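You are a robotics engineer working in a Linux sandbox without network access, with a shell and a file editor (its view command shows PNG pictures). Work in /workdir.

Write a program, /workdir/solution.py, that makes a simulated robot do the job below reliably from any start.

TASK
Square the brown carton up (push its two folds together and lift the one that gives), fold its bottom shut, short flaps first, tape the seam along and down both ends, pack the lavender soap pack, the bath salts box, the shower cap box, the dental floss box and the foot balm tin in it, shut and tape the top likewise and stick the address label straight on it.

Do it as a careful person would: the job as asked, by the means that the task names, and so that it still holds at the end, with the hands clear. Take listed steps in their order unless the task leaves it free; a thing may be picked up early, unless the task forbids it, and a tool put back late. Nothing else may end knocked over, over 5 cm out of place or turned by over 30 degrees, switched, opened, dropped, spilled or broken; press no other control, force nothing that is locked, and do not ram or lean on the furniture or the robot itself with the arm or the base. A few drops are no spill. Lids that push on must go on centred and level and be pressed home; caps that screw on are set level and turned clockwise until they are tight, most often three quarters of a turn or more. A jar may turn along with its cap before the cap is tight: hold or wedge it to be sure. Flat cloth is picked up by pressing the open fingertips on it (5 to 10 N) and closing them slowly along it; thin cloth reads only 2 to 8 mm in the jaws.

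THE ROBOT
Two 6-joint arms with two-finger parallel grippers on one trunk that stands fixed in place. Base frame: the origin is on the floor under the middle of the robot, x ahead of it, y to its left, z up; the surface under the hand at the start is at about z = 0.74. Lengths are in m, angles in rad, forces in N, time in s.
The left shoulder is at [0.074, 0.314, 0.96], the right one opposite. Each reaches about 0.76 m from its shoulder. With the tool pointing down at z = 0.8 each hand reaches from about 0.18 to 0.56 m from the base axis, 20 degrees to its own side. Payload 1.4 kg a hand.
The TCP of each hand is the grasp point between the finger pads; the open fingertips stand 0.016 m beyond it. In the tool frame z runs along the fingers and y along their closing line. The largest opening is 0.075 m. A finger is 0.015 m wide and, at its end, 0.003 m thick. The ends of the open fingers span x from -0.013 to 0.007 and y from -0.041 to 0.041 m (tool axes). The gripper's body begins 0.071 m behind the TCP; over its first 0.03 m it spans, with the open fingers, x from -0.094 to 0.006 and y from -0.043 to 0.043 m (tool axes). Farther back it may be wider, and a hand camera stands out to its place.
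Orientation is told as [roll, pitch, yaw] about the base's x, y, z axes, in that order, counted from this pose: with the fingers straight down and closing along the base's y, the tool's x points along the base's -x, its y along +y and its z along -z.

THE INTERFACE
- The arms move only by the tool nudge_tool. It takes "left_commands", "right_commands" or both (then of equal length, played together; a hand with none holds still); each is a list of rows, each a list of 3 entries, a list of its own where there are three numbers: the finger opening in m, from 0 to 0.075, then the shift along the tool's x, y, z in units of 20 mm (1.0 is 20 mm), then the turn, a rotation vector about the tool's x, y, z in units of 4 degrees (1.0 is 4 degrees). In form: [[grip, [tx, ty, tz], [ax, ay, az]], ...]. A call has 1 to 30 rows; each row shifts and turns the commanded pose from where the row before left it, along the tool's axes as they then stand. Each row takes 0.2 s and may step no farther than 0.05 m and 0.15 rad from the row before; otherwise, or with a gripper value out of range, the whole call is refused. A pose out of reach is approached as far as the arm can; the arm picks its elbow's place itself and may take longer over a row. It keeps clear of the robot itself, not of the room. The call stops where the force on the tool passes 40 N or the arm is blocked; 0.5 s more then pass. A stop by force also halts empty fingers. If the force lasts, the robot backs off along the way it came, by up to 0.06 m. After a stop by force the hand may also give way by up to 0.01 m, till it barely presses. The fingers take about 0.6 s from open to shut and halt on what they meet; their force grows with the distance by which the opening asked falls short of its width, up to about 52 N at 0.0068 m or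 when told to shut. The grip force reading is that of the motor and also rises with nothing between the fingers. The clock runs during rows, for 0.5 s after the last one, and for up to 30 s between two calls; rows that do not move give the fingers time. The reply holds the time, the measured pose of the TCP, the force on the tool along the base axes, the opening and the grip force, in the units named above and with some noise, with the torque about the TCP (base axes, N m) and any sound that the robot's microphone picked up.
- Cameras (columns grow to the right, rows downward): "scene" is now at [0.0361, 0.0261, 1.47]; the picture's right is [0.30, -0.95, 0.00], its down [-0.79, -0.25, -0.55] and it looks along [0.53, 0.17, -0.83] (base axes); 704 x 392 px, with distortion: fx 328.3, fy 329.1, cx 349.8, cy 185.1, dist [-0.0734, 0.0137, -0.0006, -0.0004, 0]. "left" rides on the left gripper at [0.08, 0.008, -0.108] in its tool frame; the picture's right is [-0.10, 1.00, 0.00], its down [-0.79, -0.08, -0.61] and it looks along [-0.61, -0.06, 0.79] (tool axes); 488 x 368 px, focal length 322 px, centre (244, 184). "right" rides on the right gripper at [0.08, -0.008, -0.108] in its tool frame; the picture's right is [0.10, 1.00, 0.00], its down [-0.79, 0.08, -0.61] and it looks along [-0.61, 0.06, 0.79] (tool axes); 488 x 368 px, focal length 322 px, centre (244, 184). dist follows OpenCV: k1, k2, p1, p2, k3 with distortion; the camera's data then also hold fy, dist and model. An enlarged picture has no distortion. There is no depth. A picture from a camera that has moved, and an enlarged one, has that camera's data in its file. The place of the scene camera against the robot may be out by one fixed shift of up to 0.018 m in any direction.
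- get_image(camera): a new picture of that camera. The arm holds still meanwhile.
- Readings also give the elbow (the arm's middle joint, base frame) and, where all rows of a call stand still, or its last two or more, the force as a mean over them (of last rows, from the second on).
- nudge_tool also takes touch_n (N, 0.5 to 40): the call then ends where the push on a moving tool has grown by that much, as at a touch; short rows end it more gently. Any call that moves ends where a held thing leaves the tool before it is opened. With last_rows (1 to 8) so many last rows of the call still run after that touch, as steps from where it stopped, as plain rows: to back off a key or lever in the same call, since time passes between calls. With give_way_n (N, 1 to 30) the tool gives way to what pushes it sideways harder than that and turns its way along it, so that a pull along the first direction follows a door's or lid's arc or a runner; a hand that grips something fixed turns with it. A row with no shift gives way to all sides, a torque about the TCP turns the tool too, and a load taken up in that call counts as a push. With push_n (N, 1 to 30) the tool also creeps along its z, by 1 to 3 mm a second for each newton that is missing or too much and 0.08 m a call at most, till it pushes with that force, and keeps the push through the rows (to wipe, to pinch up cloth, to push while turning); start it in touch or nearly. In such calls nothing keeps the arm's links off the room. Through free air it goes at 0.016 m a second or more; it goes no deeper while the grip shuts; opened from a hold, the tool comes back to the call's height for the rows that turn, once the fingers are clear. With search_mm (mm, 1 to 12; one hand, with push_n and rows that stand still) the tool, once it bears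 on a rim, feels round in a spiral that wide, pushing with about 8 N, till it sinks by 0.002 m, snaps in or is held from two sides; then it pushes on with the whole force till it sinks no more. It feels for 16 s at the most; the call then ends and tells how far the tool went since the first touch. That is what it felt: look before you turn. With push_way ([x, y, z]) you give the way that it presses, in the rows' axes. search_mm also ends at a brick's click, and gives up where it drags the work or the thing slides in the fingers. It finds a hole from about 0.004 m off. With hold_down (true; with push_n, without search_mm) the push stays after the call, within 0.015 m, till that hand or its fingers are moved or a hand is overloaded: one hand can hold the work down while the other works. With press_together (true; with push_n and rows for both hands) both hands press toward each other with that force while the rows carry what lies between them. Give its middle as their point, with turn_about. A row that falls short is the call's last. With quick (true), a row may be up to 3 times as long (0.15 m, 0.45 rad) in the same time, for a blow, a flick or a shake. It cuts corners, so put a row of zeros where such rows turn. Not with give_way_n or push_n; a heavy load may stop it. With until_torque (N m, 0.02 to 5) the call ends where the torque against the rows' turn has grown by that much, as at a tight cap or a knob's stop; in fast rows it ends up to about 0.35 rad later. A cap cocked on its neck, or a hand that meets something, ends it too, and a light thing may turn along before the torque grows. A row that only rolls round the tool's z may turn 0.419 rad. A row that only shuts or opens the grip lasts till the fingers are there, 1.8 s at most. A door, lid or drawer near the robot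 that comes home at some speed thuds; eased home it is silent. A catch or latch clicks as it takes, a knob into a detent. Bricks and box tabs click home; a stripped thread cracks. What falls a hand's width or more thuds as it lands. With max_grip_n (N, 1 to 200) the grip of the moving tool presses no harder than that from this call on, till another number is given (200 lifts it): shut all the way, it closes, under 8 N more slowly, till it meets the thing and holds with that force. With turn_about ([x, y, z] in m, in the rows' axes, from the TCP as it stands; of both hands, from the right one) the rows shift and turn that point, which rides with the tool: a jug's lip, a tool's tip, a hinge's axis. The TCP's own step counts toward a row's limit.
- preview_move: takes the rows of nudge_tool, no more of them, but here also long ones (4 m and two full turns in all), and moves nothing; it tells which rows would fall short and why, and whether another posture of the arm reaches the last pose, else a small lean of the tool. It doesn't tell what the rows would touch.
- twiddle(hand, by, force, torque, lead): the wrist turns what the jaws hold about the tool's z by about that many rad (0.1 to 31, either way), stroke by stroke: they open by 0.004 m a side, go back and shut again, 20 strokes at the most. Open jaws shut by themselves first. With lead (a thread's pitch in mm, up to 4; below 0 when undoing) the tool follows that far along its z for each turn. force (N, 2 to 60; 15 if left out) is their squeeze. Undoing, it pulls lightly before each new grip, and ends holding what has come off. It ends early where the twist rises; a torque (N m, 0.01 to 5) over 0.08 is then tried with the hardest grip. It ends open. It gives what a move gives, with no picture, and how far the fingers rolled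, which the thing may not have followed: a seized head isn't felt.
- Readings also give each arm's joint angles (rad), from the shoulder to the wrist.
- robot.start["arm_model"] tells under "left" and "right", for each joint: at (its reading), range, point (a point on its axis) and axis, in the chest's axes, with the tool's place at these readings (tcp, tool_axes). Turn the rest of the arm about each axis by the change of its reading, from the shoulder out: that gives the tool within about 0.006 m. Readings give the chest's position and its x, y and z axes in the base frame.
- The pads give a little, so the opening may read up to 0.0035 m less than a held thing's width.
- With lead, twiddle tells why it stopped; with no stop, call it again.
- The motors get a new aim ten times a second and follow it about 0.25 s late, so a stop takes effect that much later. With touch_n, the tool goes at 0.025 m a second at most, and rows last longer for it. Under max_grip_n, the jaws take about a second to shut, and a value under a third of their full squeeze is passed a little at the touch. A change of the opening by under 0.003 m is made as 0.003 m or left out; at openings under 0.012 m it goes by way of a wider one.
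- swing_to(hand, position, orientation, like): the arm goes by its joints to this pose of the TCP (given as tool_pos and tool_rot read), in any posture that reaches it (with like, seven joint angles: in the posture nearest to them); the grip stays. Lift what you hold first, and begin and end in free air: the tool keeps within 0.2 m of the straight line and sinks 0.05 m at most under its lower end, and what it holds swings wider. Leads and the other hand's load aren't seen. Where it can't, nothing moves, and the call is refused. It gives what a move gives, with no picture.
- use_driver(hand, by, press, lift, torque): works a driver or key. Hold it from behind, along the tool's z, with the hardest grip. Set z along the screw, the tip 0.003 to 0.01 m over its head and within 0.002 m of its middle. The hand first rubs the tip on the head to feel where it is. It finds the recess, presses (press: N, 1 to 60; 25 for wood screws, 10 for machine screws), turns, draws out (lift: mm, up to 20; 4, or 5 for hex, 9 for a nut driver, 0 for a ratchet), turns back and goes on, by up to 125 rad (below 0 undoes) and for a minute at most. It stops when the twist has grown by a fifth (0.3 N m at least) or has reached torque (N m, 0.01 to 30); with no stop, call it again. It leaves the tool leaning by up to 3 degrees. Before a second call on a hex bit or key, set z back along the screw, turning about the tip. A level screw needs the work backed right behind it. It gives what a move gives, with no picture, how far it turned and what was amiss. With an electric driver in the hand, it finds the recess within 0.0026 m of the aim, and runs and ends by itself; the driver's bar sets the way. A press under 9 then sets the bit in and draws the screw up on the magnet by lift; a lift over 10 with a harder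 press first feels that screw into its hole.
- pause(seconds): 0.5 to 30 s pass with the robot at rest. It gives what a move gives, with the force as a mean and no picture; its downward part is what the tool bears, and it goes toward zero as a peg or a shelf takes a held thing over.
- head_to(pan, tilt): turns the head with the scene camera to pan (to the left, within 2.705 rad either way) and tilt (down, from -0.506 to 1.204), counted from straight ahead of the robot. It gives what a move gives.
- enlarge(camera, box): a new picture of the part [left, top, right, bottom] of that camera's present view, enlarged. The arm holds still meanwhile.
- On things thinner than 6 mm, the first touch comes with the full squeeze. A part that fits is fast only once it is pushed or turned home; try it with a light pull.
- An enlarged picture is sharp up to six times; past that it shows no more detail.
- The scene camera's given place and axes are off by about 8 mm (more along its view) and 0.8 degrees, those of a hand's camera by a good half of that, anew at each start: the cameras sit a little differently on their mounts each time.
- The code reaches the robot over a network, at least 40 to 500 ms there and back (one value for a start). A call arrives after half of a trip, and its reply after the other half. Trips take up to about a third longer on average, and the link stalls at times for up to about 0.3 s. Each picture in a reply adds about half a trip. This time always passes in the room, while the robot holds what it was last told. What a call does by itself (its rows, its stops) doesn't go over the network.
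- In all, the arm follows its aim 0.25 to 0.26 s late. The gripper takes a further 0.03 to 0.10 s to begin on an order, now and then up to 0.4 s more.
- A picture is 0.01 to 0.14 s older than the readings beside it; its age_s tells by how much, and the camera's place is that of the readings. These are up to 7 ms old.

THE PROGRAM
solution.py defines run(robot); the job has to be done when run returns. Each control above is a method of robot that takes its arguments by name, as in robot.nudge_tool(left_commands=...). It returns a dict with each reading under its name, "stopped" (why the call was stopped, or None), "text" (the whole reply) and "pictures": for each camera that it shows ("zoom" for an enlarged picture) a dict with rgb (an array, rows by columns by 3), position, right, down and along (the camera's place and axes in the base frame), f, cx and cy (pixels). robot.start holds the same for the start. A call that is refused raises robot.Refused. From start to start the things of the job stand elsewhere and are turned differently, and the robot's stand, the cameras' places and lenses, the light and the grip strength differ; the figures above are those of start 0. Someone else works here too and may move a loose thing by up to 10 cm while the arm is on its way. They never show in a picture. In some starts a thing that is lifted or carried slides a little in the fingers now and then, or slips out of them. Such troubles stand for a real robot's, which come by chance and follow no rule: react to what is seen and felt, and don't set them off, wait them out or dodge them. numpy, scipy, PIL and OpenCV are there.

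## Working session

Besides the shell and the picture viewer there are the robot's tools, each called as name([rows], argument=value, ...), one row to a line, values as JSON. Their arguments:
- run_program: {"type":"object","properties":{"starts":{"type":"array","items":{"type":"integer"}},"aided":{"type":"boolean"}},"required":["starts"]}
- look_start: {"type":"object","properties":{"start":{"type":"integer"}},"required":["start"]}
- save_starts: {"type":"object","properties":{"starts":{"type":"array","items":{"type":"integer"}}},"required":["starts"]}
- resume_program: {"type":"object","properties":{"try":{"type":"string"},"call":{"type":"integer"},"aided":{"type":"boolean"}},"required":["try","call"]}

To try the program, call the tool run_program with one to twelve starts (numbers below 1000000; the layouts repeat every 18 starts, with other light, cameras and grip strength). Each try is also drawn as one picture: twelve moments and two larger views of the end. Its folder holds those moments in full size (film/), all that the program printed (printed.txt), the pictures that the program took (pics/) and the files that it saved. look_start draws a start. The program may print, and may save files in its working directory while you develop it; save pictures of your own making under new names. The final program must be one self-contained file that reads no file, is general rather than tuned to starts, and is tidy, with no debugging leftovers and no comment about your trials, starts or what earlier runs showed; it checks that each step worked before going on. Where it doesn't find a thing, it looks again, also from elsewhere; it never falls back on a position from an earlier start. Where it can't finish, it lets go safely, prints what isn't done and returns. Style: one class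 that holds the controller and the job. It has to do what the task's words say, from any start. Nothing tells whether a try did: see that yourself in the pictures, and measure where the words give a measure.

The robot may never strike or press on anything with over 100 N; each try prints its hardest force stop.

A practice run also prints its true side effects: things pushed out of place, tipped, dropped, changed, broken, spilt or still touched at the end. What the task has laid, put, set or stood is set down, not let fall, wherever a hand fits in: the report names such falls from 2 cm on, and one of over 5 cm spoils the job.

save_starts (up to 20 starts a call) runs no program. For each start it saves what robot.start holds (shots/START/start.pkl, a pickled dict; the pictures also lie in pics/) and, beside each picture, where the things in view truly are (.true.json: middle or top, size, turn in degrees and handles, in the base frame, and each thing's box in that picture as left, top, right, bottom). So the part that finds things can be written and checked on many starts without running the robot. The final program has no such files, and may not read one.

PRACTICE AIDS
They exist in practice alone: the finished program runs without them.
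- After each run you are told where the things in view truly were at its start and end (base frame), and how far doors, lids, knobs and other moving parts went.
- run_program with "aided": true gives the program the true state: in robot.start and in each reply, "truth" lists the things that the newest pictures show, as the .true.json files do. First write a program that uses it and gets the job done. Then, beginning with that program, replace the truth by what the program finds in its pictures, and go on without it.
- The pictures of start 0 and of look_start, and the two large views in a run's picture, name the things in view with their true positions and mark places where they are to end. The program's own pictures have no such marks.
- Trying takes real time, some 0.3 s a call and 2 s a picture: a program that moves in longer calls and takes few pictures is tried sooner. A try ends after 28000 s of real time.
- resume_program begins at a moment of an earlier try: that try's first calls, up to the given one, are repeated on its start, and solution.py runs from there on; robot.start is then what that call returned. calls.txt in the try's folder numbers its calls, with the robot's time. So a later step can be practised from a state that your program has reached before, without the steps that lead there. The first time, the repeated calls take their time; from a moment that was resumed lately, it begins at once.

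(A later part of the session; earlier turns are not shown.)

```bash
cd /workdir && cat src/a_head.py
```

```text
from contextlib import suppress
from functools import partial

import cv2
import numpy as np
from scipy.optimize import least_squares
from scipy.sparse.csgraph import dijkstra
from scipy.spatial.transform import Rotation

X, Y, Z = np.eye(3)
DEG = np.pi / 180
TABLE = 0.74
SIDE = {'left': 1, 'right': -1}
HANDS = tuple(SIDE)
OTHER = {'left': 'right', 'right': 'left'}
DOWN = np.diag([-1.0, 1.0, -1.0])

# Arm: link lengths, joint ranges, joint stiffness and the lead that overcomes each joint's friction.
UPPER_ARM, FOREARM, FOREARM_BEND = 0.264, np.hypot(0.245, 0.06), np.arctan2(0.06, 0.245)
WRIST_DROP, WRIST_TO_TCP = 0.074, np.array([0.044, 0.0, 0.1663])
Q_MIN = np.array([-2.583, -1.536, 0.035, -1.536, 0.035, -2.059])
Q_MAX = np.array([3.019, 2.059, 3.054, 1.536, 3.107, 2.059])
STIFFNESS = np.array([80.0, 80.0, 80.0, 10.0, 10.0, 10.0])
FRICTION_LEAD = np.array([0.005, 0.012, 0.009, 0.010, 0.007, 0.006])
# How far the six joints and the camera's mount (place, turn) are likely to be from what is read.
ARM_ERRORS = np.array([0.016, 0.01, 0.016, 0.038, 0.02, 0.04] + [0.005] * 6)
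POSTURE_ERRORS = np.array([0.014, 0.012, 0.016, 0.025, 0.025, 0.02])
TIP, OPEN = 0.016, 0.075

# Balls (x, y, z, radius) that fill the palm and one finger, in tool axes.
PALM = np.array([(-.044, 0, -.135, .033), (-.044, 0, -.105, .033), (-.075, 0, -.092, .02),
                 (.08, 0, -.114, .02), (.048, 0, -.116, .012), (.02, 0, -.116, .014)]
                + [(x, y, -.072, .015) for x in (-.009, -.032, -.056, -.079) for y in (-.029, .029)])
FINGER = np.array([(x, .011, -.054, .013) for x in (-.009, -.032, -.056, -.079)]
                  + [(-.007, .008, -.033, .01), (-.026, .008, -.033, .01), (-.045, .007, -.033, .009),
                     (-.005, .003, -.014, .007), (-.018, .003, -.014, .007), (-.031, .003, -.016, .007),
                     (-.003, .002, 0, .005), (-.015, .002, 0, .005), (-.003, .001, .012, .004)])
FINGERTIPS = np.r_[35:41, 48:54]


class Trouble(Exception):
    """A step of the job did not work."""


# Geometry. Nearly all of it also works on arrays of points, angles and poses.

def vec(*values):
    return np.stack(np.broadcast_arrays(*values), -1).astype(float)


def unit(v):
    return np.asarray(v, float) / np.linalg.norm(v, axis=-1, keepdims=True)


def from_rotvec(w):
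    return Rotation.from_rotvec(np.reshape(w, (-1, 3))).as_matrix().reshape(np.shape(w) + (3,))


def rotvec(R):
    return Rotation.from_matrix(R.reshape(-1, 3, 3)).as_rotvec().reshape(R.shape[:-1])


def wrap(angle, period=360):
    return (angle + period / 2) % period - period / 2


def pose(p=(0, 0, 0), R=np.eye(3)):
    T = np.zeros(np.broadcast_shapes(np.shape(p)[:-1], R.shape[:-2]) + (4, 4))
    T[..., :3, :3], T[..., :3, 3], T[..., 3, 3] = R, p, 1
    return T


def moved(x, y, z):
    return pose(vec(x, y, z))


def spun(axis, degrees):
    return pose(R=from_rotvec(np.multiply.outer(degrees, axis) * DEG))


def flat_pose(x, y, yaw, z=TABLE):
    return moved(x, y, z) @ spun(Z, yaw)


def place(T):
    return T[..., :3, 3]


def yaw_of(T):
    return np.arctan2(T[..., 1, 0], T[..., 0, 0]) / DEG


def inv(T):
    return np.linalg.inv(T)


def apply(T, points):
    points = np.asarray(points, float)
    return points @ np.swapaxes(T[..., :3, :3], -1, -2) + (place(T) if points.ndim == 1 else place(T)[..., None, :])


def raised(T, height):
    return moved(0, 0, height) @ T


def leaning(azimuth, tilt, spin=0):
    """A tool pose with the fingertips at the origin, leaning from straight down toward an azimuth."""
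    return spun(Z, azimuth) @ spun(-Y, tilt) @ pose(R=DOWN) @ spun(-Z, spin) @ moved(0, 0, -TIP)


def between(start, end, share):
    share = np.asarray(share, float)[..., None]
    w = rotvec((inv(start) @ end)[..., :3, :3])
    return pose(place(start) + share * (place(end) - place(start)), start[..., :3, :3] @ from_rotvec(share * w))


def line(start, end, step=0.02, turn_step=0.1):
    """Poses along the straight way from start to end, without start."""
    change = inv(start) @ end
    count = np.ceil(max(np.linalg.norm(place(change)) / step, np.linalg.norm(rotvec(change[:3, :3])) / turn_step, 1))
    return between(start, end, np.arange(1, count + 1) / count)


def joined(*ways):
    """One way (..., poses, 4, 4) out of several, one after the other."""
    ways = [way[None] if way.ndim == 2 else way for way in ways]
    front = np.broadcast_shapes(*(way.shape[:-3] for way in ways))
    return np.concatenate([np.broadcast_to(way, front + way.shape[-3:]) for way in ways], -3)


def chain(hand, q):
    """Points on the joint axes, the axes, the TCP and the tool axes for joint angles (..., 6)."""
    side, q = SIDE[hand], np.asarray(q, float)
    q0, q1, q2, q3, q4, q5 = (q[..., i, None] for i in range(6))
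    out = np.cos(q0) * X - side * np.sin(q0) * Y
    across = np.cross(Z, out)

    def risen(angle):
        return np.sin(angle) * out + np.cos(angle) * Z

    base = vec(0.06, 0.3 * side, 0.96) + 0 * out
    shoulder = base + 0.02 * out
    elbow = shoulder + UPPER_ARM * risen(q1)
    knuckle = elbow + FOREARM * risen(q1 + q2 - FOREARM_BEND)
    up, ahead = risen(q1 + q2 + q3 - np.pi), risen(q1 + q2 + q3 - np.pi / 2)
    wrist = knuckle - WRIST_DROP * up
    yaw, roll = side * (q4 - np.pi / 2), side * q5
    back = np.cos(yaw) * up - np.sin(yaw) * across
    beside = np.cos(yaw) * across + np.sin(yaw) * up
    R = np.stack([-np.cos(roll) * ahead - np.sin(roll) * beside,
                  np.cos(roll) * beside - np.sin(roll) * ahead, -back], -1)
    points = np.stack([base, shoulder, elbow, knuckle, wrist, wrist], -2)
    axes = np.stack([-side * Z + 0 * out, across, across, across, side * ahead, side * back], -2)
    return points, axes, wrist + R @ WRIST_TO_TCP, R


def forward(hand, q):
    return pose(*chain(hand, q)[2:])


def inverse(hand, T):
    """Joint angles for tool poses (..., 4, 4) and their least margin to a limit (below 0: out of reach)."""
    side, R = SIDE[hand], T[..., :3, :3]
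    d = T[..., :3, 3] - R @ WRIST_TO_TCP - vec(0.06, 0.3 * side, 0.96)
    azimuth = np.arctan2(d[..., 1], d[..., 0])
    out = np.cos(azimuth)[..., None] * X + np.sin(azimuth)[..., None] * Y
    across = np.cross(Z, out)
    back = -R[..., 2]
    pitch = np.arctan2((back * out).sum(-1), back[..., 2])
    yaw = -np.arcsin(np.clip((back * across).sum(-1), -1, 1))
    roll = np.arctan2(-(R[..., 0] * across).sum(-1), (R[..., 1] * across).sum(-1))
    r = np.hypot(d[..., 0], d[..., 1]) - 0.02 + WRIST_DROP * np.sin(pitch)
    z = d[..., 2] + WRIST_DROP * np.cos(pitch)
    cosine = (r * r + z * z - UPPER_ARM ** 2 - FOREARM ** 2) / (2 * UPPER_ARM * FOREARM)
    bend = np.arccos(np.clip(cosine, -1, 1))
    q1 = np.arctan2(r, z) - np.arctan2(FOREARM * np.sin(bend), UPPER_ARM + FOREARM * np.cos(bend))
    q2 = bend + FOREARM_BEND
    wrist = wrap(pitch - q1 - q2 + np.pi, 2 * np.pi)
    q = np.stack([-side * azimuth, q1, q2, wrist, np.pi / 2 + side * yaw, side * roll], -1)
    margin = np.minimum(np.minimum(q - Q_MIN, Q_MAX - q).min(-1), bend - 0.25)
    return q, margin - np.maximum(np.abs(cosine) - 1, 0)


def bend_for(hand, q, push):
    """How far the joints give under a push: a force, then its place on the tool, then a moment."""
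    if push is None:
        return 0
    points, axes, tcp, R = chain(hand, q)
    size = push.shape[-1]
    at = tcp + (R @ (Z * TIP if size == 3 else push[..., 3:6])[..., None])[..., 0]
    torques = (np.cross(axes, at[..., None, :] - points) * push[..., None, :3]).sum(-1)
    return (torques + ((axes * push[..., None, 6:]).sum(-1) if size == 9 else 0)) / STIFFNESS


def arm_balls(hand, q, opening, extra=None):
    """Centres (..., n, 3) and radii of the balls that fill an arm and what it holds."""
    points, axes, tcp, R = chain(hand, q)
    shoulder, elbow, knuckle, wrist = (points[..., i, :] for i in range(1, 5))
    along = unit(knuckle - elbow)
    above = np.cos(FOREARM_BEND) * np.cross(along, axes[..., 2, :]) + np.sin(FOREARM_BEND) * along
    root, ahead = elbow + 0.06 * above, axes[..., 4, :] * SIDE[hand]
    balls = [(shoulder + (elbow - shoulder) * t, .045) for t in (.3, .55, .8, 1)]
    balls += [(root + (knuckle - root) * t, r)
              for t, r in ((.1, .048), (.3, .043), (.5, .04), (.7, .037), (.85, .037), (1, .042))]
    balls += [(wrist + .062 * ahead, .042), (wrist + .05 * ahead + .04 * unit(knuckle - wrist), .04),
              (wrist, .036), (wrist + .03 * ahead, .036)]
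    finger = FINGER + vec(0, opening / 2, 0, 0)
    local = np.vstack([PALM, finger, finger * vec(1, -1, 1, 1)] + ([] if extra is None else [extra]))
    centres = tcp[..., None, :] + local[:, :3] @ np.swapaxes(R, -1, -2)
    return (np.concatenate([np.stack([c for c, _ in balls], -2), centres], -2),
            np.r_[[r for _, r in balls], local[:, 3]])


def ball_gap(centres, radii, others, sizes):
    a, b = centres.astype(np.float32), np.swapaxes(others, -1, -2).astype(np.float32)
    gaps = a @ (-2 * b)
    gaps += np.einsum('...i,...i', a, a)[..., None]
    gaps += np.einsum('...ij,...ij->...j', b, b)[..., None, :] + 1e-6
    np.sqrt(gaps, out=gaps)
    gaps -= (radii[:, None] + sizes).astype(np.float32)
    return gaps.reshape(gaps.shape[:-2] + (-1,)).min(-1)


def block(low, high, T=np.eye(4)):
    """An obstacle: the pose of its middle and its half sizes."""
    low, high = vec(*low), vec(*high)
    return T @ pose((low + high) / 2), (high - low) / 2


def block_distance(obstacle, points):
    T, half = (np.asarray(part, np.float32) for part in obstacle)
    turn = np.swapaxes(T[..., :3, :3], -1, -2)
    local = turn @ np.swapaxes(np.asarray(points, np.float32), -1, -2) - turn @ T[..., :3, 3:]
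    x, y, z = (np.abs(local[..., i, :]) - half[i] for i in range(3))
    outside = np.sqrt(np.maximum(x, 0) ** 2 + np.maximum(y, 0) ** 2 + np.maximum(z, 0) ** 2)
    return outside + np.minimum(np.maximum(np.maximum(x, y), z), 0)


CORNERS = np.array([(x, y, z) for x in (-1, 1) for y in (-1, 1) for z in (-1, 1)], float)
# The robot's own trunk: the plate that bears the arms, and the head's mast.
PLATE, MAST = block((-0.2, -0.41, 0.855), (0.15, 0.41, 0.895)), block((-0.1, -0.05, 0.89), (0.05, 0.05, 1.55))
# The robot refuses any command that takes these balls round a hand into these parts of its trunk.
GUARDS = np.array([(-0.025, 0, -0.05, 0.094), (0.086, 0, -0.117, 0.045)])
GUARDED = [block((-0.2, -0.418, 0.792), (0.151, 0.418, 0.852))] + [block((0.015, y - 0.045, 0.85), (0.105, y + 0.045, 0.963))
                                                                   for y in (-0.3, 0.3)]

# Carton: inner length and width, card thickness, and for long and short flaps the hinge's distance from the middle.
# Its frame lies in its middle: x along the long walls, z toward the end that is worked on.
# The shear is the angle between the front wall and the left one: 2 degrees when flat, 90 when square.
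LENGTH, WIDTH, CARD, FLAP = 0.22, 0.15, 0.0035, 0.076
HINGE, SLOT, FLAT = (0.0503, 0.0461), 0.003, 2.0
OVERBEND, SLIDING = 135.0, 8.0
TOUCH, FOLD_FORCE, FOLD_OPENING, GRIP_DEPTH = 0.057, 3.7, 0.062, 0.027
FOLDING_RANGES = [(52, 65), (12, 32)] * 2
FRONT, RIGHT, BACK, LEFT = range(4)
UPPER, LOWER = range(2)


def wall_frame(shear, wall):
    """The middle of a wall's inner face: x along the wall, y inward."""
    if wall % 2:
        return spun(Z, 90 * wall - 90) @ moved(LENGTH / 2, 0, 0) @ spun(Z, shear)
    return spun(Z, 90 * wall) @ pose(-WIDTH / 2 * vec(np.cos(shear * DEG), np.sin(shear * DEG), 0))


def flap_frame(shear, wall, angle, end=UPPER):
    """The middle of a flap's hinge: x along it, z toward the flap's edge. The angle counts inward."""
    return wall_frame(shear, wall) @ spun(Y, 180 * end) @ moved(0, -CARD / 2, HINGE[wall % 2]) @ spun(-X, angle)


def carton_panels(shear, flaps=np.zeros((2, 4))):
    """The four walls, the upper flaps and the lower flaps as blocks."""
    halves = [LENGTH / 2, WIDTH / 2] * 2
    walls = [block((-half - 0.001, -CARD, -HINGE[i % 2]), (half + 0.001, 0, HINGE[i % 2]), wall_frame(shear, i))
             for i, half in enumerate(halves)]
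    return walls + [block((SLOT - half, -CARD / 2, 0), (half - SLOT, CARD / 2, FLAP),
                          flap_frame(shear, i, flaps[end][i], end))
                    for end in (UPPER, LOWER) for i, half in enumerate(halves)]


def standing(x, y, yaw, tilt=90.0, lift=0.0):
    """The carton's frame when it stands on its lower flaps, or, while flat, leans at a tilt from the table."""
    height = (HINGE[0] + FLAP) * np.sin(tilt * DEG) + (CARD + WIDTH / 2 * np.sin(FLAT * DEG)) * np.cos(tilt * DEG)
    return flat_pose(x, y, yaw, TABLE + height + lift) @ spun(X, 90 - tilt)


def lying(x, y, yaw):
    return standing(x, y, yaw, 0.0)


def carton_points(carton, shear):
    """Points spread over the walls and the straight flaps."""
    grid = vec(np.linspace(-0.5, 0.25, 4)[:, None], 0, vec(-0.126, -0.05, 0.05, 0.126)).reshape(-1, 3)
    return np.concatenate([apply(carton @ wall_frame(shear, wall), grid * ((LENGTH, WIDTH)[wall % 2], 0, 1))
                           for wall in range(4)], -2)


def corners_of(blocks):
    return np.concatenate([apply(T, CORNERS * half) for T, half in blocks], -2)


def rim_of(T, half):
    """Points on the edges of a block."""
    steps = np.linspace(-1, 1, 5)
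    grid = vec(steps[:, None, None], steps[:, None], steps).reshape(-1, 3)
    return apply(T, grid[(np.abs(grid) == 1).sum(1) > 1] * half)


def seam_of(carton):
    """The middle of the upper seam: x along it, toward the end that lies away from the robot and to its right."""
    return carton @ moved(0, 0, HINGE[0] + CARD / 2) @ spun(Z, 180 * (carton[..., 0, 0] < carton[..., 1, 0]))


def folder(carton, hand, angle, first_tilt, last_tilt, gap=0.0):
    """The short flap on a hand's side at an angle, and the tool with both fingertips on its back."""
    hinge = carton @ spun(Z, 180 * (carton[..., 1, 0] * SIDE[hand] < 0)) @ flap_frame(90.0, RIGHT, 0.0)
    tilt = first_tilt + (last_tilt - first_tilt) * np.clip((angle - 85) / 60, 0, 1)
    point = place(spun(-X, angle) @ moved(0, -0.008 - gap, TOUCH))
    return hinge @ spun(-X, angle), hinge @ pose(point) @ leaning(90, tilt) @ moved(0.003, 0, 0.006)


def glide(keys, counts):
    """Values that go straight from each key (a list of numbers) to the next, in so many steps."""
    keys = [vec(*key) for key in keys]
    keys = [key[None] if key.ndim == 1 else key for key in keys]
    keys = np.broadcast_arrays(*keys)
    parts = [a + (b - a) * np.arange(1, n + 1)[:, None] / n for a, b, n in zip(keys, keys[1:], counts) if n]
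    return np.moveaxis(np.concatenate(parts, -2), -1, 0)


def rest_after(peak):
    """The angle that a flap keeps after it was bent to a peak."""
    return 0.68 * peak - 9.5


def flap_grip(along, depth, side, skew):
    """The tool in a flap's frame, with the fingertips so deep over its edge. side's sign puts the camera."""
    return moved(along, 0, FLAP - depth) @ leaning(90 + 90 * np.sign(side), skew)
< truncated lines 339-355 >
... = -0.0178, 0.022
GUN_BLOCKS = [block((-.1535, -.029, 0), (-.03, -.007, .047)), block((-.018, -.046, 0), (.09, .062, .058)),
              block((.09, -.0625, 0), (.1535, -.015, .058))]
GUN_BALLS = np.array([(x, HANDLE_Y, .029, .02) for x in (-.138, -.11, -.08, -.05)]
                     + [(.036 + .04 * np.cos(a), .008 + .04 * np.sin(a), z, .018)
                        for a in np.arange(10) * np.pi / 5 for z in (.014, .044)]
                     + [(x, y, z, .014) for x, y in ((.1415, -.0505), (.11, -.036)) for z in (.012, .031, .048)])
# To tape with the gun, the hand takes it with the camera over the roll.
TAPING = moved(-0.036, HANDLE_Y, 0.007) @ leaning(0, 15, 180)
CARRYING_RANGES = [(-0.09, -0.055), (10, 45)]

# The roller's distance from the carton's middle on an end wall, the tape's length down it, the pitch that cuts.
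ROLLED, TAIL, LAST_TAIL, CUTTING = LENGTH / 2 + CARD + ROLLER_RADIUS, 0.05, 0.057, 66.0
# Pitches of the gun and the place where the left hand changes its hold; then the left hand's two holds.
TAPING_RANGES = [(85, 105), (65, 100), (-0.01, 0.05), (60, 90), (22, 38), (22, 38),
                 (-0.08, -0.04), (15, 50), (-0.082, 0.04), (-110, 30), (20, 55), (40, 220)]
SHUTTING, HOLD_DOWN, HOLD_OPENING = 17.0, 13.0, 0.04
# Where a lower long flap is gripped at its end; the ranges of a grip on a free edge and of the tipped carton's place.
CORNER_GRIP = 0.089
TIPPING_RANGES = [(-0.08, 0.08), (-1, 1), SKEWS, (0.3, 0.55), (-0.28, 0.15), (-120, 120)]


def pressing(surface, x, y, *lean):
    """The half open tool with its lower fingertip on a level surface."""
    T = leaning(*lean)
    return surface @ moved(x, y, 0.001 + HOLD_OPENING / 2 * np.abs(T[..., 2, 1])) @ T


def lifted(T):
    return raised(T @ moved(0, 0, -0.018), 0.012)


def carrying(along, tilt):
    """A grasp for moving the gun on the table, with the camera over the handle."""
    return moved(along, HANDLE_Y, 0.007) @ leaning(0, tilt)


def corner_grip(wall, end, height, tilt):
    """The tool at one end of a long flap, reaching in through the slot between the flaps."""
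    return flap_frame(90.0, wall, 0.0) @ flap_grip(end * CORNER_GRIP, height, end, 180 - tilt)


def roller_push(seam, along, upward):
    force = np.multiply(seam[..., :3, 0], along[..., None]) + upward[..., None] * Z
    return np.concatenate(np.broadcast_arrays(force, apply(inv(TAPING), ROLLER)), -1)


def gun_at(seam, x, z, pitch):
    """The gun with its roller's axis at x, z in the seam's plane and its head pitched down."""
    return seam @ moved(x, 0, z) @ spun(Y, pitch) @ spun(X, 90) @ pose(-ROLLER)


# The goods with their sizes, and the two rows in which they are packed: each thing's place along the carton.
GOODS = {'lavender soap pack': vec(0.075, 0.05, 0.028), 'bath salts box': vec(0.07, 0.045, 0.038),
         'shower cap box': vec(0.062, 0.045, 0.022), 'dental floss box': vec(0.05, 0.045, 0.02),
         'foot balm tin': vec(0.051, 0.051, 0.025)}
ROWS = [{'lavender soap pack': 0.048, 'bath salts box': -0.05},
        {'shower cap box': 0.066, 'dental floss box': -0.072, 'foot balm tin': -0.006}]
ROW = 0.037
# Place and tilt of the grasp; turn, lean and pitch of the thing as it is set down; where the way into the carton begins.
PACKING_RANGES = [(-0.6, 0.6), (-20, 42), (-8, 8), (0, 18), (-10, 10), (-0.07, 0.07), (-0.05, 0.02), (-35, 5), (-1, 1)]
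GOODS_GRIP = 12


def box_of(size):
    return block(size * (-0.5, -0.5, 0), size * (0.5, 0.5, 1))


def balls_of(grasp, size=None):
    """Balls, in tool axes, that fill the gun or a thing of a size."""
    balls = GUN_BALLS if size is None else vec(vec(-0.2, 0.2) * size[0], 0, size[2] / 2, 0.03)
    return np.column_stack([apply(inv(grasp), balls[:, :3]), balls[:, 3]])


def floor_of(carton):
    """The middle of the upright carton's floor: x along it, y away from the left shoulder."""
    away = ((place(carton) - vec(0.06, 0.3, 0)) * carton[..., :3, 1]).sum(-1)
    return carton @ moved(0, 0, CARD / 2 - HINGE[1]) @ spun(Z, 180 * (away < 0))


def goods_grasp(size, along, tilt):
    return moved(along * (size[0] - 0.05), 0, min(size[2] - 0.014, 0.024)) @ leaning(0, tilt) @ moved(0.002, 0, 0)


def turned_grasp(size, turn, along, tilt, step=180):
    """A grasp on one of the goods, turned about it in steps, or freely if it is round."""
    return spun(Z, turn if size[0] == size[1] else step * np.round(turn / step)) @ goods_grasp(size, along, tilt)


def way_in(carton, size, spot, shares, spin, lean, pitch, start_x, start_y, start_lean, flip):
    """The poses of one of the goods on its way from above the flaps (share 1) to its place (share 0)."""
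    turn = spun(Z, spin) @ spun(X, lean + start_lean * shares) @ spun(Y, pitch) @ spun(Z, 180 * (flip > 0))
    lift = (np.abs(turn[..., 2, :2]) * size[:2] / 2).sum(-1) + 0.185 * shares
    return floor_of(carton) @ moved(spot + start_x * shares, ROW + start_y * shares, lift) @ turn


# Address label: x along it, away from the end that sticks out of the feeder; how deep the fingers take that end.
LABEL, LABEL_DEPTH, FEEDER_TOP = vec(0.114, 0.076), 0.014, 0.075
FEEDER = [block((-0.034, -0.06, 0), (0.085, 0.06, FEEDER_TOP)), block((-0.057, -0.038, 0.07), (0, 0.038, FEEDER_TOP))]
# The hand's azimuth and side, the label's pitch as it is taken and as it is laid, and its turn on the carton.
LABELLING_RANGES = [(-80, 80), (-1, 1), (3, 30), (15, 50), (-1, 1)]


def label_place(carton, turn, azimuth):
    """Where the label goes: along the seam and mostly on the flap on the hand's side."""
    return seam_of(carton) @ spun(Z, 180 * (turn > 0)) @ moved(0, -0.028 * np.sign(azimuth), 0)


def label_grip(azimuth, side, pitch, back=0.0, height=0.0):
    """The tool at the label's free end, in the label's frame, with that end bent up by a pitch."""
    sine = np.sin(azimuth * DEG)
    tip = moved(-0.01 * np.abs(sine), -0.022 * sine, 0) @ leaning(azimuth, 90, 90 * np.sign(side)) @ moved(0.003, 0, 0)
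    return moved(LABEL_DEPTH - LABEL[0] / 2 - back, 0, height) @ spun(Y, pitch) @ tip


# The workplace, in a frame at the column's corner on the table: x into the niche, y along the column's face.
TABLE_FRONT, TABLE_LEFT, TABLE_RIGHT, TABLE_BACK = -0.325, 0.41, -0.81, 0.22
FURNITURE = [block((0, 0, -0.1), (0.7, TABLE_LEFT, 1.5)), block((-0.06, 0.28, 0.3), (0, 0.46, 1.5)),
             block((-1.5, -1.5, -1), (1, TABLE_RIGHT, 1.5)), block((TABLE_BACK, -1, 0), (0.7, 0, 0.35))]
# Its lines at table height (x + iy), with the table to their left: beyond them it is brighter (0) or warmer (1).
TABLE_LINES = [(0.01j, 0.4j, 16, 0), (0.3, 0.01, 12, 0), (TABLE_LEFT * 1j - 0.01, TABLE_LEFT * 1j - 0.31, 8, 1),
               (TABLE_FRONT + 0.4j, TABLE_FRONT - 0.8j, 16, 1), (TABLE_RIGHT * 1j - 0.3, TABLE_RIGHT * 1j + 0.4, 8, 1)]


def ring(x, y, z, radius, count=24):
    angles = np.arange(count) * 2 * np.pi / count
    return vec(x + radius * np.cos(angles), y + radius * np.sin(angles), z)


def box_points(size):
    return corners_of([box_of(size)])


def hull_of(name, size):
    """Points of the hull of one of the goods that lies so as to have a size."""
    if name != 'foot balm tin':
        return box_points(size)
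    tin = np.vstack([ring(0, 0, z * size.min(), size[0] / 2) for z in (-0.5, 0.5)])
    return (tin if size[0] == size[1] else tin[:, [0, 2, 1]]) + size[2] / 2 * Z


# How the things look: hue and its spread, saturations to try (brightnesses, for the label), points of their hull.
LOOKS = {'carton': (38, 14, (0.22, 0.3), box_points(vec(LENGTH + WIDTH + 0.002, 2 * (HINGE[0] + FLAP), 0.008))),
         'gun': (-148, 18, (0.3, 0.42), np.vstack([corners_of([block((-.151, -.028, .017), (-.025, -.008, .045))]),
                                                    ring(0.036, 0.008, 0.052, 0.036)])),
         'handle': (-148, 18, (0.3, 0.42), corners_of([block((-0.063, -0.01, 0.017), (0.063, 0.01, 0.045))])),
         'label': (0, 180, (1.25, 1.6, 2.1, 2.7), box_points(vec(*LABEL, 0)) + FEEDER_TOP * Z),
         'lavender soap pack': (-87, 30, (0.2, 0.3), None),
         'shower cap box': (-23, 26, (0.2, 0.3), None),
         'foot balm tin': (22, 15, (0.5, 0.75), None),
         'dental floss box': (124, 28, (0.2, 0.3), None),
         'bath salts box': (176, 19, (0.25, 0.4), None)}
SHAPES = {'gun': GUN_BLOCKS, 'label': FEEDER}
THINGS = [*SHAPES, *GOODS]


def balanced(rgb):
    """A picture without its camera's colour cast."""
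    some = rgb[::3, ::3]
    tints = np.log(some + 3.0) - np.log(some + 3.0).mean(-1, keepdims=True)
    grey = (np.abs(tints).max(-1) < 0.16) & (some.max(-1) < 250) & (some.min(-1) > 20)
    return (rgb / np.exp(np.median(np.vstack([tints[grey], np.zeros((200, 3))]), 0))).astype(np.float32)


def colours(rgb):
    """Hue, saturation and brightness, all from the logarithms of the three channels."""
    r, g, b = np.moveaxis(np.log(cv2.GaussianBlur(rgb, (0, 0), 0.7) + 3), -1, 0)
    tint = r - (g + b) / 2 + 0.866j * (g - b)
    return np.angle(tint, deg=True), np.abs(tint), (r + g + b) / 3


def fit_hull(picture, pixels, shape):
    """The pose on the table at which a convex shape covers some pixels, the misfit, and the share in plain view."""
    top, eye, ways = TABLE + shape[:, 2].max(), place(picture['pose']), ring(0, 0, 0, 1, 48)
    reach = on_level(picture, pixels, top) @ ways.T
    ends = pixels[reach.argmax(0)]
    outward = unit(project(picture, on_level(picture, ends, top) + 0.002 * ways) - ends)
    plain = sample(picture['clear'], ends[:, None] + outward[:, None] * vec(2, 4)[:, None]).min(1) > 0.99
    spots = np.tile(np.r_[on_level(picture, pixels, top).mean(0)[:2], 0], (360, 1))
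    levers = np.column_stack([ways[:, :2], np.ones(48)])
    for scale in (1, 0.02, 0.008, 0.004, 0.002):
        points = apply(flat_pose(spots[:, 0], spots[:, 1], np.arange(360) - 180), shape) - eye
        miss = reach.max(0) - ((eye + points * (top - eye[2]) / points[..., 2:]) @ ways.T).max(1) - spots[:, 2:]
        weights = np.where(plain | (miss > 0), 1, 0.002) / (1 + (miss / scale) ** 2)
        normal = np.einsum('ni,ij,ik->njk', weights, levers, levers) + np.diag([0.01, 0.01, 12])
        spots += np.linalg.solve(normal, ((weights * miss) @ levers - 12 * spots * Z)[..., None])[..., 0]
    misfit = (np.minimum(np.abs(miss), 0.03) * (plain | (miss > 0))).sum(1) / max(plain.sum(), 1) + np.abs(spots[:, 2]) / 2
    best = misfit.argmin()
    return flat_pose(*spots[best, :2], best - 180), misfit[best], plain.mean()


def camera_pose(picture):
    axes = Rotation.from_matrix(np.column_stack([picture[k] for k in ('right', 'down', 'along')])).as_matrix()
    return pose(picture['position'], axes)


def project(picture, points):
    """Pixels (0 is the middle of the first one) of points in the base frame."""
    p = apply(inv(picture['pose']), points)
    x, y = (p[..., i] / np.maximum(p[..., 2], 0.01) for i in (0, 1))
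    return np.stack([picture['cx'] + picture['f'] * x, picture['cy'] + picture['f'] * y], -1) - 0.5


def rays(picture, pixels):
    d = (np.asarray(pixels, float) + 0.5 - (picture['cx'], picture['cy'])) / picture['f']
    return unit(np.concatenate([d, np.ones_like(d[..., :1])], -1) @ picture['pose'][:3, :3].T)


def on_level(picture, pixels, z):
    d, eye = rays(picture, pixels), picture['pose'][:3, 3]
    return eye + d * (z - eye[2]) / d[..., 2:]


def sample(image, pixels, outside=0):
    pixels = np.asarray(pixels, np.float32)
    return cv2.remap(image, pixels[..., 0], pixels[..., 1], cv2.INTER_LINEAR, borderValue=[outside] * 4)


def silhouette(picture, blocks, scale=1):
    mask = np.zeros(np.array(picture['rgb'].shape[:2]) * scale, np.uint8)
    for T, half in blocks:
        corners = (project(picture, apply(T, CORNERS * half)) + 0.5) * scale - 0.5
        cv2.fillConvexPoly(mask, cv2.convexHull(np.clip(corners * 8, -1e6, 1e6).astype(np.int32)), 255, shift=3)
    return mask


def outline(picture, blocks, spacing=0.008):
    """Points on the outline of some blocks: the block's number, the point in it, and the outward way in the picture."""
    numbers, points, normals, pixels = [], [], [], []
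    for number, (T, half) in enumerate(blocks):
        eye = apply(inv(T), picture['pose'][:3, 3])
        for axis in np.flatnonzero(half > 0.005):
            b, c = (axis + 1) % 3, (axis + 2) % 3
            for sb, sc in ((1, 1), (1, -1), (-1, 1), (-1, -1)):
                if (sb * eye[b] > half[b]) == (sc * eye[c] > half[c]):
                    continue
                local = np.zeros((int(2 * half[axis] / spacing) + 1, 3))
                local[:, axis] = np.linspace(0.003 - half[axis], half[axis] - 0.003, len(local))
                local[:, b], local[:, c] = sb * half[b], sc * half[c]
                at = project(picture, apply(T, local))
                way = unit(at[-1] - at[0] + 1e-9)
                normal = vec(way[1], -way[0])
                normal *= np.sign(normal @ (at.mean(0) - project(picture, T[:3, 3])))
                numbers += [number] * len(local)
                points += list(local)
                normals += [normal] * len(local)
                pixels += list(at)
    numbers, points, normals, pixels = map(np.array, (numbers, points, normals, pixels))
    beyond = pixels[:, None] + normals[:, None] * vec(1.0, 2.5, 4.5)[:, None]
    keep = sample(silhouette(picture, blocks, 2), beyond * 2 + 0.5).max(1) < 128
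    return numbers[keep], points[keep], normals[keep], pixels[keep]


def card_map(rgb):
    """How much each pixel looks like brown card, from 0 to 1."""
    r, g, b = np.moveaxis(cv2.GaussianBlur(rgb, (0, 0), 0.6), -1, 0)
    total = r + g + b + 6
    warmth = (r - b) / total
    hue = (g - b) / np.maximum(r - b, 1)
    return (np.clip((warmth - 0.05) / 0.07, 0, 1) * np.clip((0.36 - warmth) / 0.05, 0, 1)
            * np.clip((0.33 - np.abs(hue - 0.55)) / 0.1, 0, 1)).astype(np.float32)


def find_edges(picture, pixels, normals, reach):
    """Looks along the normals for the place where card ends. Gives the offsets and which of them count."""
    along = np.arange(-reach - 4, reach + 4.01, 0.5)
    sideways = normals[:, ::-1] * (1, -1)
    grid = pixels[:, None] + normals[:, None] * along[:, None]
    card = sum(sample(picture['card'], grid + k * sideways[:, None]) for k in (-1.5, 0, 1.5)) / 3
    clear = sample(picture['clear'], grid)
    total, hidden = np.cumsum(card, 1), np.cumsum(clear < 0.99, 1)
    score = (2 * total[:, 8:-8] - total[:, :-16] - total[:, 16:]) / 8
    score *= hidden[:, 16:] == hidden[:, :-16]
    best = (score - 0.3 * np.abs(along[8:-8]) / (reach + 2)).argmax(1)
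    rows = np.arange(len(best))
    offset = along[8:-8][best] + 0.25
    near = pixels[:, None] + normals[:, None] * (offset[:, None] + np.arange(-3, 3.01, 0.5))[..., None]
    warm = sum(sample(picture['warm'], near + k * sideways[:, None]) for k in (-1.5, 0, 1.5))
    drop = np.maximum(warm[:, :-1] - warm[:, 1:], 0) ** 2
    offset += drop @ np.arange(-2.75, 3, 0.5) / (drop.sum(1) + 1e-6)
    return offset, score[rows, best] > 0.5
```

```bash
cd /workdir && cat src/b_motion.py
```

```text
class Packer:
    """Controls the two arms and does the packing job."""

    def __init__(self, robot):
        self.robot = robot
        self.state = dict(robot.start)
        self.random = np.random.default_rng(0)
        self.room = {'robot': [PLATE, MAST], 'table': [block((-1, -2, 0), (2, 2, TABLE))]}
        self.table, self.overview, self.rolling = None, None, None
        self.things, self.homes, self.packed, self.sizes, self.weight = {}, {}, {}, dict(GOODS), 1.0
        self.carton, self.shear, self.flaps, self.stands = None, FLAT, np.zeros((2, 4)), []
        self.opening = {hand: self.state[hand + '_grip_width'] for hand in HANDS}
        self.carried, self.held, self.load = (dict.fromkeys(HANDS) for _ in range(3))
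        self.errors = {'scene': np.zeros(6), 'left': np.zeros(12), 'right': np.zeros(12)}
        self.mounts = {hand: inv(self.read_pose(hand)) @ camera_pose(self.state['pictures'][hand]) for hand in HANDS}
        self.trims = {hand: np.zeros(6) for hand in HANDS}
        self.aim, self.command, self.lead = {}, {}, {hand: np.zeros(6) for hand in HANDS}
        for hand in HANDS:
            self.restart(hand)

    # ---------------------------------------------------------------- arm control

    def read_pose(self, hand):
        axes = Rotation.from_euler('xyz', self.state[hand + '_tool_rot']).as_matrix() @ DOWN
        return pose(self.state[hand + '_tool_pos'], axes)

    def joint_error(self, hand):
        """How far the links truly stand from what the motors read: fixed offsets and the first joint's play."""
        return self.errors[hand][:6] + self.trims[hand] - vec(0.6 * self.lead[hand][0], 0, 0, 0, 0, 0)

    def trim(self, hand, errors):
        """Sets the further joint errors that hold in the present posture."""
        self.aim[hand], self.trims[hand] = self.aim[hand] + errors - self.trims[hand], errors

    def joints(self, hand):
        return inverse(hand, self.read_pose(hand))[0] + self.joint_error(hand)

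    def tool(self, hand):
        return forward(hand, self.joints(hand))

    def tip(self, hand):
        return apply(self.tool(hand), Z * TIP)

    def aimed(self, hand):
        return forward(hand, self.aim[hand])

    def force(self, hand, point=Z * TIP):
        """The force on a point of the tool, from how far each joint is bent away from its command."""
        q = inverse(hand, self.read_pose(hand))[0]
        points, axes, tcp, R = chain(hand, q)
        bent = q - inverse(hand, self.command[hand])[0] + self.lead[hand] + bend_for(hand, q, self.load[hand])
        levers = np.cross(axes, tcp + R @ point - points) / (STIFFNESS * FRICTION_LEAD)[:, None]
        return np.linalg.lstsq(levers, bent / FRICTION_LEAD, rcond=None)[0]

    def restart(self, hand):
        """Takes the measured pose as the commanded one, as the robot does after a stop."""
        self.command[hand] = self.read_pose(hand)
        self.aim[hand], self.lead[hand] = self.joints(hand), np.zeros(6)

    def synchronise(self, hand):
        """Tells the robot the commanded pose outright, since rows only add to it. The hand has to be in free air."""
        T = self.command[hand]
        angles = Rotation.from_matrix(T[:3, :3] @ DOWN).as_euler('xyz')
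        self.state.update(self.robot.swing_to(hand=hand, position=place(T).tolist(), orientation=angles.tolist(),
                                              like=self.state[hand + '_joint angles']))

    def rows_for(self, hand, steps):
        """Rows for steps of (joint angles, opening, force to push with), with friction and load fed forward."""
        rows = []
        for q, opening, push in steps:
            change = q - self.aim[hand]
            self.lead[hand] = np.clip(self.lead[hand] + 6 * change, -FRICTION_LEAD, FRICTION_LEAD)
            bend = bend_for(hand, q, push) + bend_for(hand, q, self.load[hand])
            motors = q - self.joint_error(hand) + self.lead[hand] + bend
            goal = forward(hand, np.clip(motors, Q_MIN + 0.01, Q_MAX - 0.01))
            parts = []
            for T in line(self.command[hand], goal, 0.049, 0.148):
                step = inv(self.command[hand]) @ T
                parts.append([float(np.clip(opening, 0, OPEN)), (step[:3, 3] / 0.02).tolist(),
                              (rotvec(step[:3, :3]) / (4 * DEG)).tolist()])
                self.command[hand] = T
            rows.append(parts)
            self.aim[hand], self.opening[hand] = q, opening
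        return rows

    def play(self, steps, **options):
        """Plays joint steps for one hand or both together."""
        count = max(map(len, steps.values()))
        parts = {hand: self.rows_for(hand, s + s[-1:] * (count - len(s))) for hand, s in steps.items()}
        self.dcheck()
        rows = {hand: [] for hand in steps}
        for k in range(count):
            longest = max(len(parts[hand][k]) for hand in steps)
            for hand in steps:
                part = parts[hand][k]
                rows[hand] += part + [[part[-1][0], [0, 0, 0], [0, 0, 0]]] * (longest - len(part))
        for first in range(0, max(map(len, rows.values())), 30):
            commands = {hand + '_commands': r[first:first + 30] for hand, r in rows.items()}
            self.state.update(self.robot.nudge_tool(**commands, **options))
            self.dwatch()
            if self.state['stopped']:
                for hand in HANDS:
                    self.restart(hand)
                raise Trouble(f"the arm was stopped: {self.state['stopped']}")

    def steps(self, hand, poses, opening=None, push=None):
        q, margin = inverse(hand, np.array(poses))
        if margin.min() < -0.15:
            raise Trouble(f'the {hand} hand cannot reach that far')
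        pushes = push if np.ndim(push) == 2 else [push] * len(q)
        return [(one, self.opening[hand] if opening is None else opening, push) for one, push in zip(q, pushes)]

    def follow(self, hand, poses, opening=None, push=None, **options):
        self.play({hand: self.steps(hand, poses, opening, push)}, **options)

    def grip(self, hand, opening, **options):
        self.follow(hand, [self.aimed(hand)] * 2, opening, **options)

    def move(self, hand, goal, step=0.02, opening=None, push=None, **options):
        """Moves one hand in a straight line."""
        self.follow(hand, line(self.aimed(hand), goal, step), opening, push, **options)

    # ---------------------------------------------------------------- way finding

    def clearance(self, hand, q, ignore=(), opening=None, other=True, more=(), held=None):
        """Least distance of the arm at joint angles (..., 6) from the room, from more blocks and from the other arm."""
        centres, radii = arm_balls(hand, q, self.opening[hand] if opening is None else opening,
                                   self.held[hand] if held is None else held)
        centres, least = centres.astype(np.float32), np.full(centres.shape[:-2], 1.0)
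        if 'tips' in ignore:
            centres, radii = np.delete(centres, FINGERTIPS, -2), np.delete(radii, FINGERTIPS)
        for name, blocks in {**self.room, 'more': more}.items():
            first = 4 if name == 'robot' else 0
            for obstacle in () if name in ignore else blocks:
                least = np.minimum(least, (block_distance(obstacle, centres[..., first:, :]) - radii[first:]).min(-1))
        guards = apply(forward(hand, q - self.errors[hand][:6]), GUARDS[:, :3])
        for obstacle in GUARDED:
            least = np.minimum(least, (block_distance(obstacle, guards) - GUARDS[:, 3]).min(-1))
        least = np.minimum(least, ball_gap(centres[..., 14:, :], radii[14:], centres[..., :8, :], radii[:8]) + 0.01)
        if other is not False:
            mate = OTHER[hand]
            theirs = arm_balls(mate, self.aim[mate] if other is True else other, self.opening[mate], self.held[mate])
            least = np.minimum(least, ball_gap(centres, radii, *theirs) - 0.01)
        return least

    def rate(self, hand, ways, ignore=('tips',), push=None, **options):
        """How much room each of some ways (..., poses, 4, 4) leaves: to obstacles, and to joint limits (a tenth)."""
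        q, margin = inverse(hand, ways)
        room = np.minimum(margin / 10, self.clearance(hand, q, ignore, **options))
        if push is not None:
            q = q + bend_for(hand, q, push)
            limits = np.minimum(q - Q_MIN, Q_MAX - q).min(-1) / 10
            options.update(more=(), held=np.empty((0, 4)))
            room = np.minimum(np.minimum(room, limits), self.clearance(hand, q, set(self.room) - {'robot'}, **options))
        return room.min(-1)

    def free_space(self, points, ignore=()):
        """How far points (..., poses, n, 3) stay from the things on the table."""
        return np.min([block_distance(obstacle, points).min((-1, -2)) for name, blocks in self.room.items()
                       for obstacle in blocks if name != 'table' and name not in ignore], 0)

    def search(self, rating, ranges, enough=-np.inf):
        """The numbers within their ranges that rate best, and that rate. It tries anew while that is not enough.

        Clouds of random trials move toward their best members and shrink; the worse half is dropped now and then.
        """
        low, high = np.array(ranges, float).T
        best, best_rate = None, -np.inf

        def rated(trials):
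            nonlocal best, best_rate
            numbers = low + trials.reshape(-1, len(low)) * (high - low)
            rates = rating(*numbers.T[..., None])
            if rates.max() > best_rate:
                best, best_rate = numbers[rates.argmax()], rates.max()
            return rates.reshape(trials.shape[:-1])

        for _ in range(3):
            trials = self.random.random((3, 192, len(low)))
            middles = np.vstack(trials)[np.argsort(-np.concatenate([rated(part) for part in trials]))[:12], None]
            spreads = np.full(middles.shape, 0.18)
            for k in range(6 + len(low)):
                size = 192 // len(middles)
                trials = np.clip(middles + spreads * self.random.normal(size=(len(middles), size, len(low))), 0, 1)
                rates = rated(trials)
                elite = np.take_along_axis(trials, np.argsort(-rates)[:, :size // 5, None], 1)
                weights = np.log((size // 5 + 0.5) / np.arange(1, size // 5 + 1))[None]
                weights /= weights.sum()
                spreads = np.sqrt(0.6 * spreads ** 2 + 0.4 * weights @ (elite - middles) ** 2)
                middles = weights @ elite
                if (k + 1) % (2 + len(low) // 6) == 0:
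                    kept = np.argsort(-rates.max(1))[:max(len(middles) // 2, 1)]
                    middles, spreads = middles[kept], spreads[kept]
            if best_rate >= enough:
                break
        return best, best_rate

    def demand(self, rate, purpose):
        if rate < -0.006:
            raise Trouble(f'there is no room to {purpose}')

    def plan(self, hand, goal, ignore=(), gap=0.025):
        """A way through joint space that keeps clear of everything (two trees grown toward each other)."""
        start = self.aim[hand]
        ends = np.array([start, goal])
        end_gaps = np.minimum(self.clearance(hand, ends, ignore), gap) - 0.002
        weights = vec(1, 1, 0.8, 0.5, 0.4, 0.3)

        def free(a, b):
            count = int(np.abs((b - a) * weights).max() / 0.02) + 2
            q = np.linspace(a, b, count)
            away = np.abs((q[:, None] - ends) * weights).max(-1)
            needed = np.minimum((end_gaps + 0.08 * away).min(-1), gap)
            return all((self.clearance(hand, q[i::3], ignore) >= needed[i::3]).all() for i in range(min(3, count)))

        if free(start, goal):
            return [start, goal]
        trees = [([start], [None]), ([goal], [None])]
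        low = np.maximum(ends.min(0) - 0.9, Q_MIN + vec(.1, .1, .5, .1, .1, .1))
        high = np.minimum(ends.max(0) + 0.9, Q_MAX - 0.1)

        def nearest(tree, q):
            return int(np.linalg.norm((np.array(tree[0]) - q) * weights, axis=1).argmin())

        def branch(tree, i):
            return [] if i is None else branch(tree, tree[1][i]) + [tree[0][i]]

        for attempt in range(1500):
            tree, mate = trees[attempt % 2], trees[1 - attempt % 2]
            wish = self.random.uniform(low, high)
            i = nearest(tree, wish)
            reach = wish - tree[0][i]
            new = tree[0][i] + reach * min(1, self.random.uniform(0.05, 0.4) / np.linalg.norm(reach * weights))
            if not free(tree[0][i], new):
                continue
            tree[0].append(new)
            tree[1].append(i)
            j = nearest(mate, new)
            if free(new, mate[0][j]):
                way = branch(tree, len(tree[0]) - 1) + branch(mate, j)[::-1]
                way = way[::-1] if attempt % 2 else way
                for _ in range(25):
                    if len(way) > 2:
                        a, b = sorted(self.random.choice(len(way) - 1, 2, replace=False))
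                        p, q = (way[k] + (way[k + 1] - way[k]) * self.random.random() for k in (a, b))
                        if free(p, q):
                            way = way[:a + 1] + [p, q] + way[b + 1:]
                return way
        if gap < 0.005:
            raise Trouble(f'there is no free way for the {hand} arm')
        return self.plan(hand, goal, ignore, gap / 2)

    def travel(self, hand, goal, opening=None, ignore=(), pace=1.0):
        """Takes the hand to a pose through free air."""
        q, margin = inverse(hand, goal)
        if margin < 0:
            raise Trouble(f'the {hand} hand cannot reach that far')
        opening = self.opening[hand] if opening is None else opening
        self.trim(hand, np.zeros(6))
        for _ in range(3):
            self.opening[hand] = max(opening, self.opening[hand])
            self.room['carton'] = self.panels()
            try:
                way = self.plan(hand, q, ignore)
            finally:
                del self.room['carton']
            fine = np.vstack([np.linspace(a, b, 40) for a, b in zip(way, way[1:])])
            _, _, tcp, R = chain(hand, fine)
            rows = np.r_[0, np.cumsum(np.maximum(np.linalg.norm(np.diff(tcp, axis=0), axis=1) / 0.04,
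                                                 np.linalg.norm(np.diff(R, axis=0), axis=(1, 2)) / 0.18))] / pace
            marks = rows[-1] - np.r_[np.linspace(rows[-1], 1, int(rows[-1]) + 1)[1:], 0.4, 0.1, 0]
            path = np.column_stack([np.interp(marks, rows, column) for column in fine.T])
            self.play({hand: [(one, opening, None) for one in path]})
            miss = np.abs((self.joints(hand) - q) / FRICTION_LEAD).max()
            print('~', r1((self.joints(hand) - q) / FRICTION_LEAD, 1), end='') if miss > 2.5 else 0
            if miss < 9:
                if miss > 3.5:
                    with suppress(self.robot.Refused):
                        self.synchronise(hand)
                    print('~~', r1((self.joints(hand) - q) / FRICTION_LEAD, 1), end='')
                return
            print('?desync', hand, r1(self.joints(hand) - q))
            self.restart(hand)
            self.synchronise(hand)
        raise Trouble(f'the {hand} arm does not follow its command')
```

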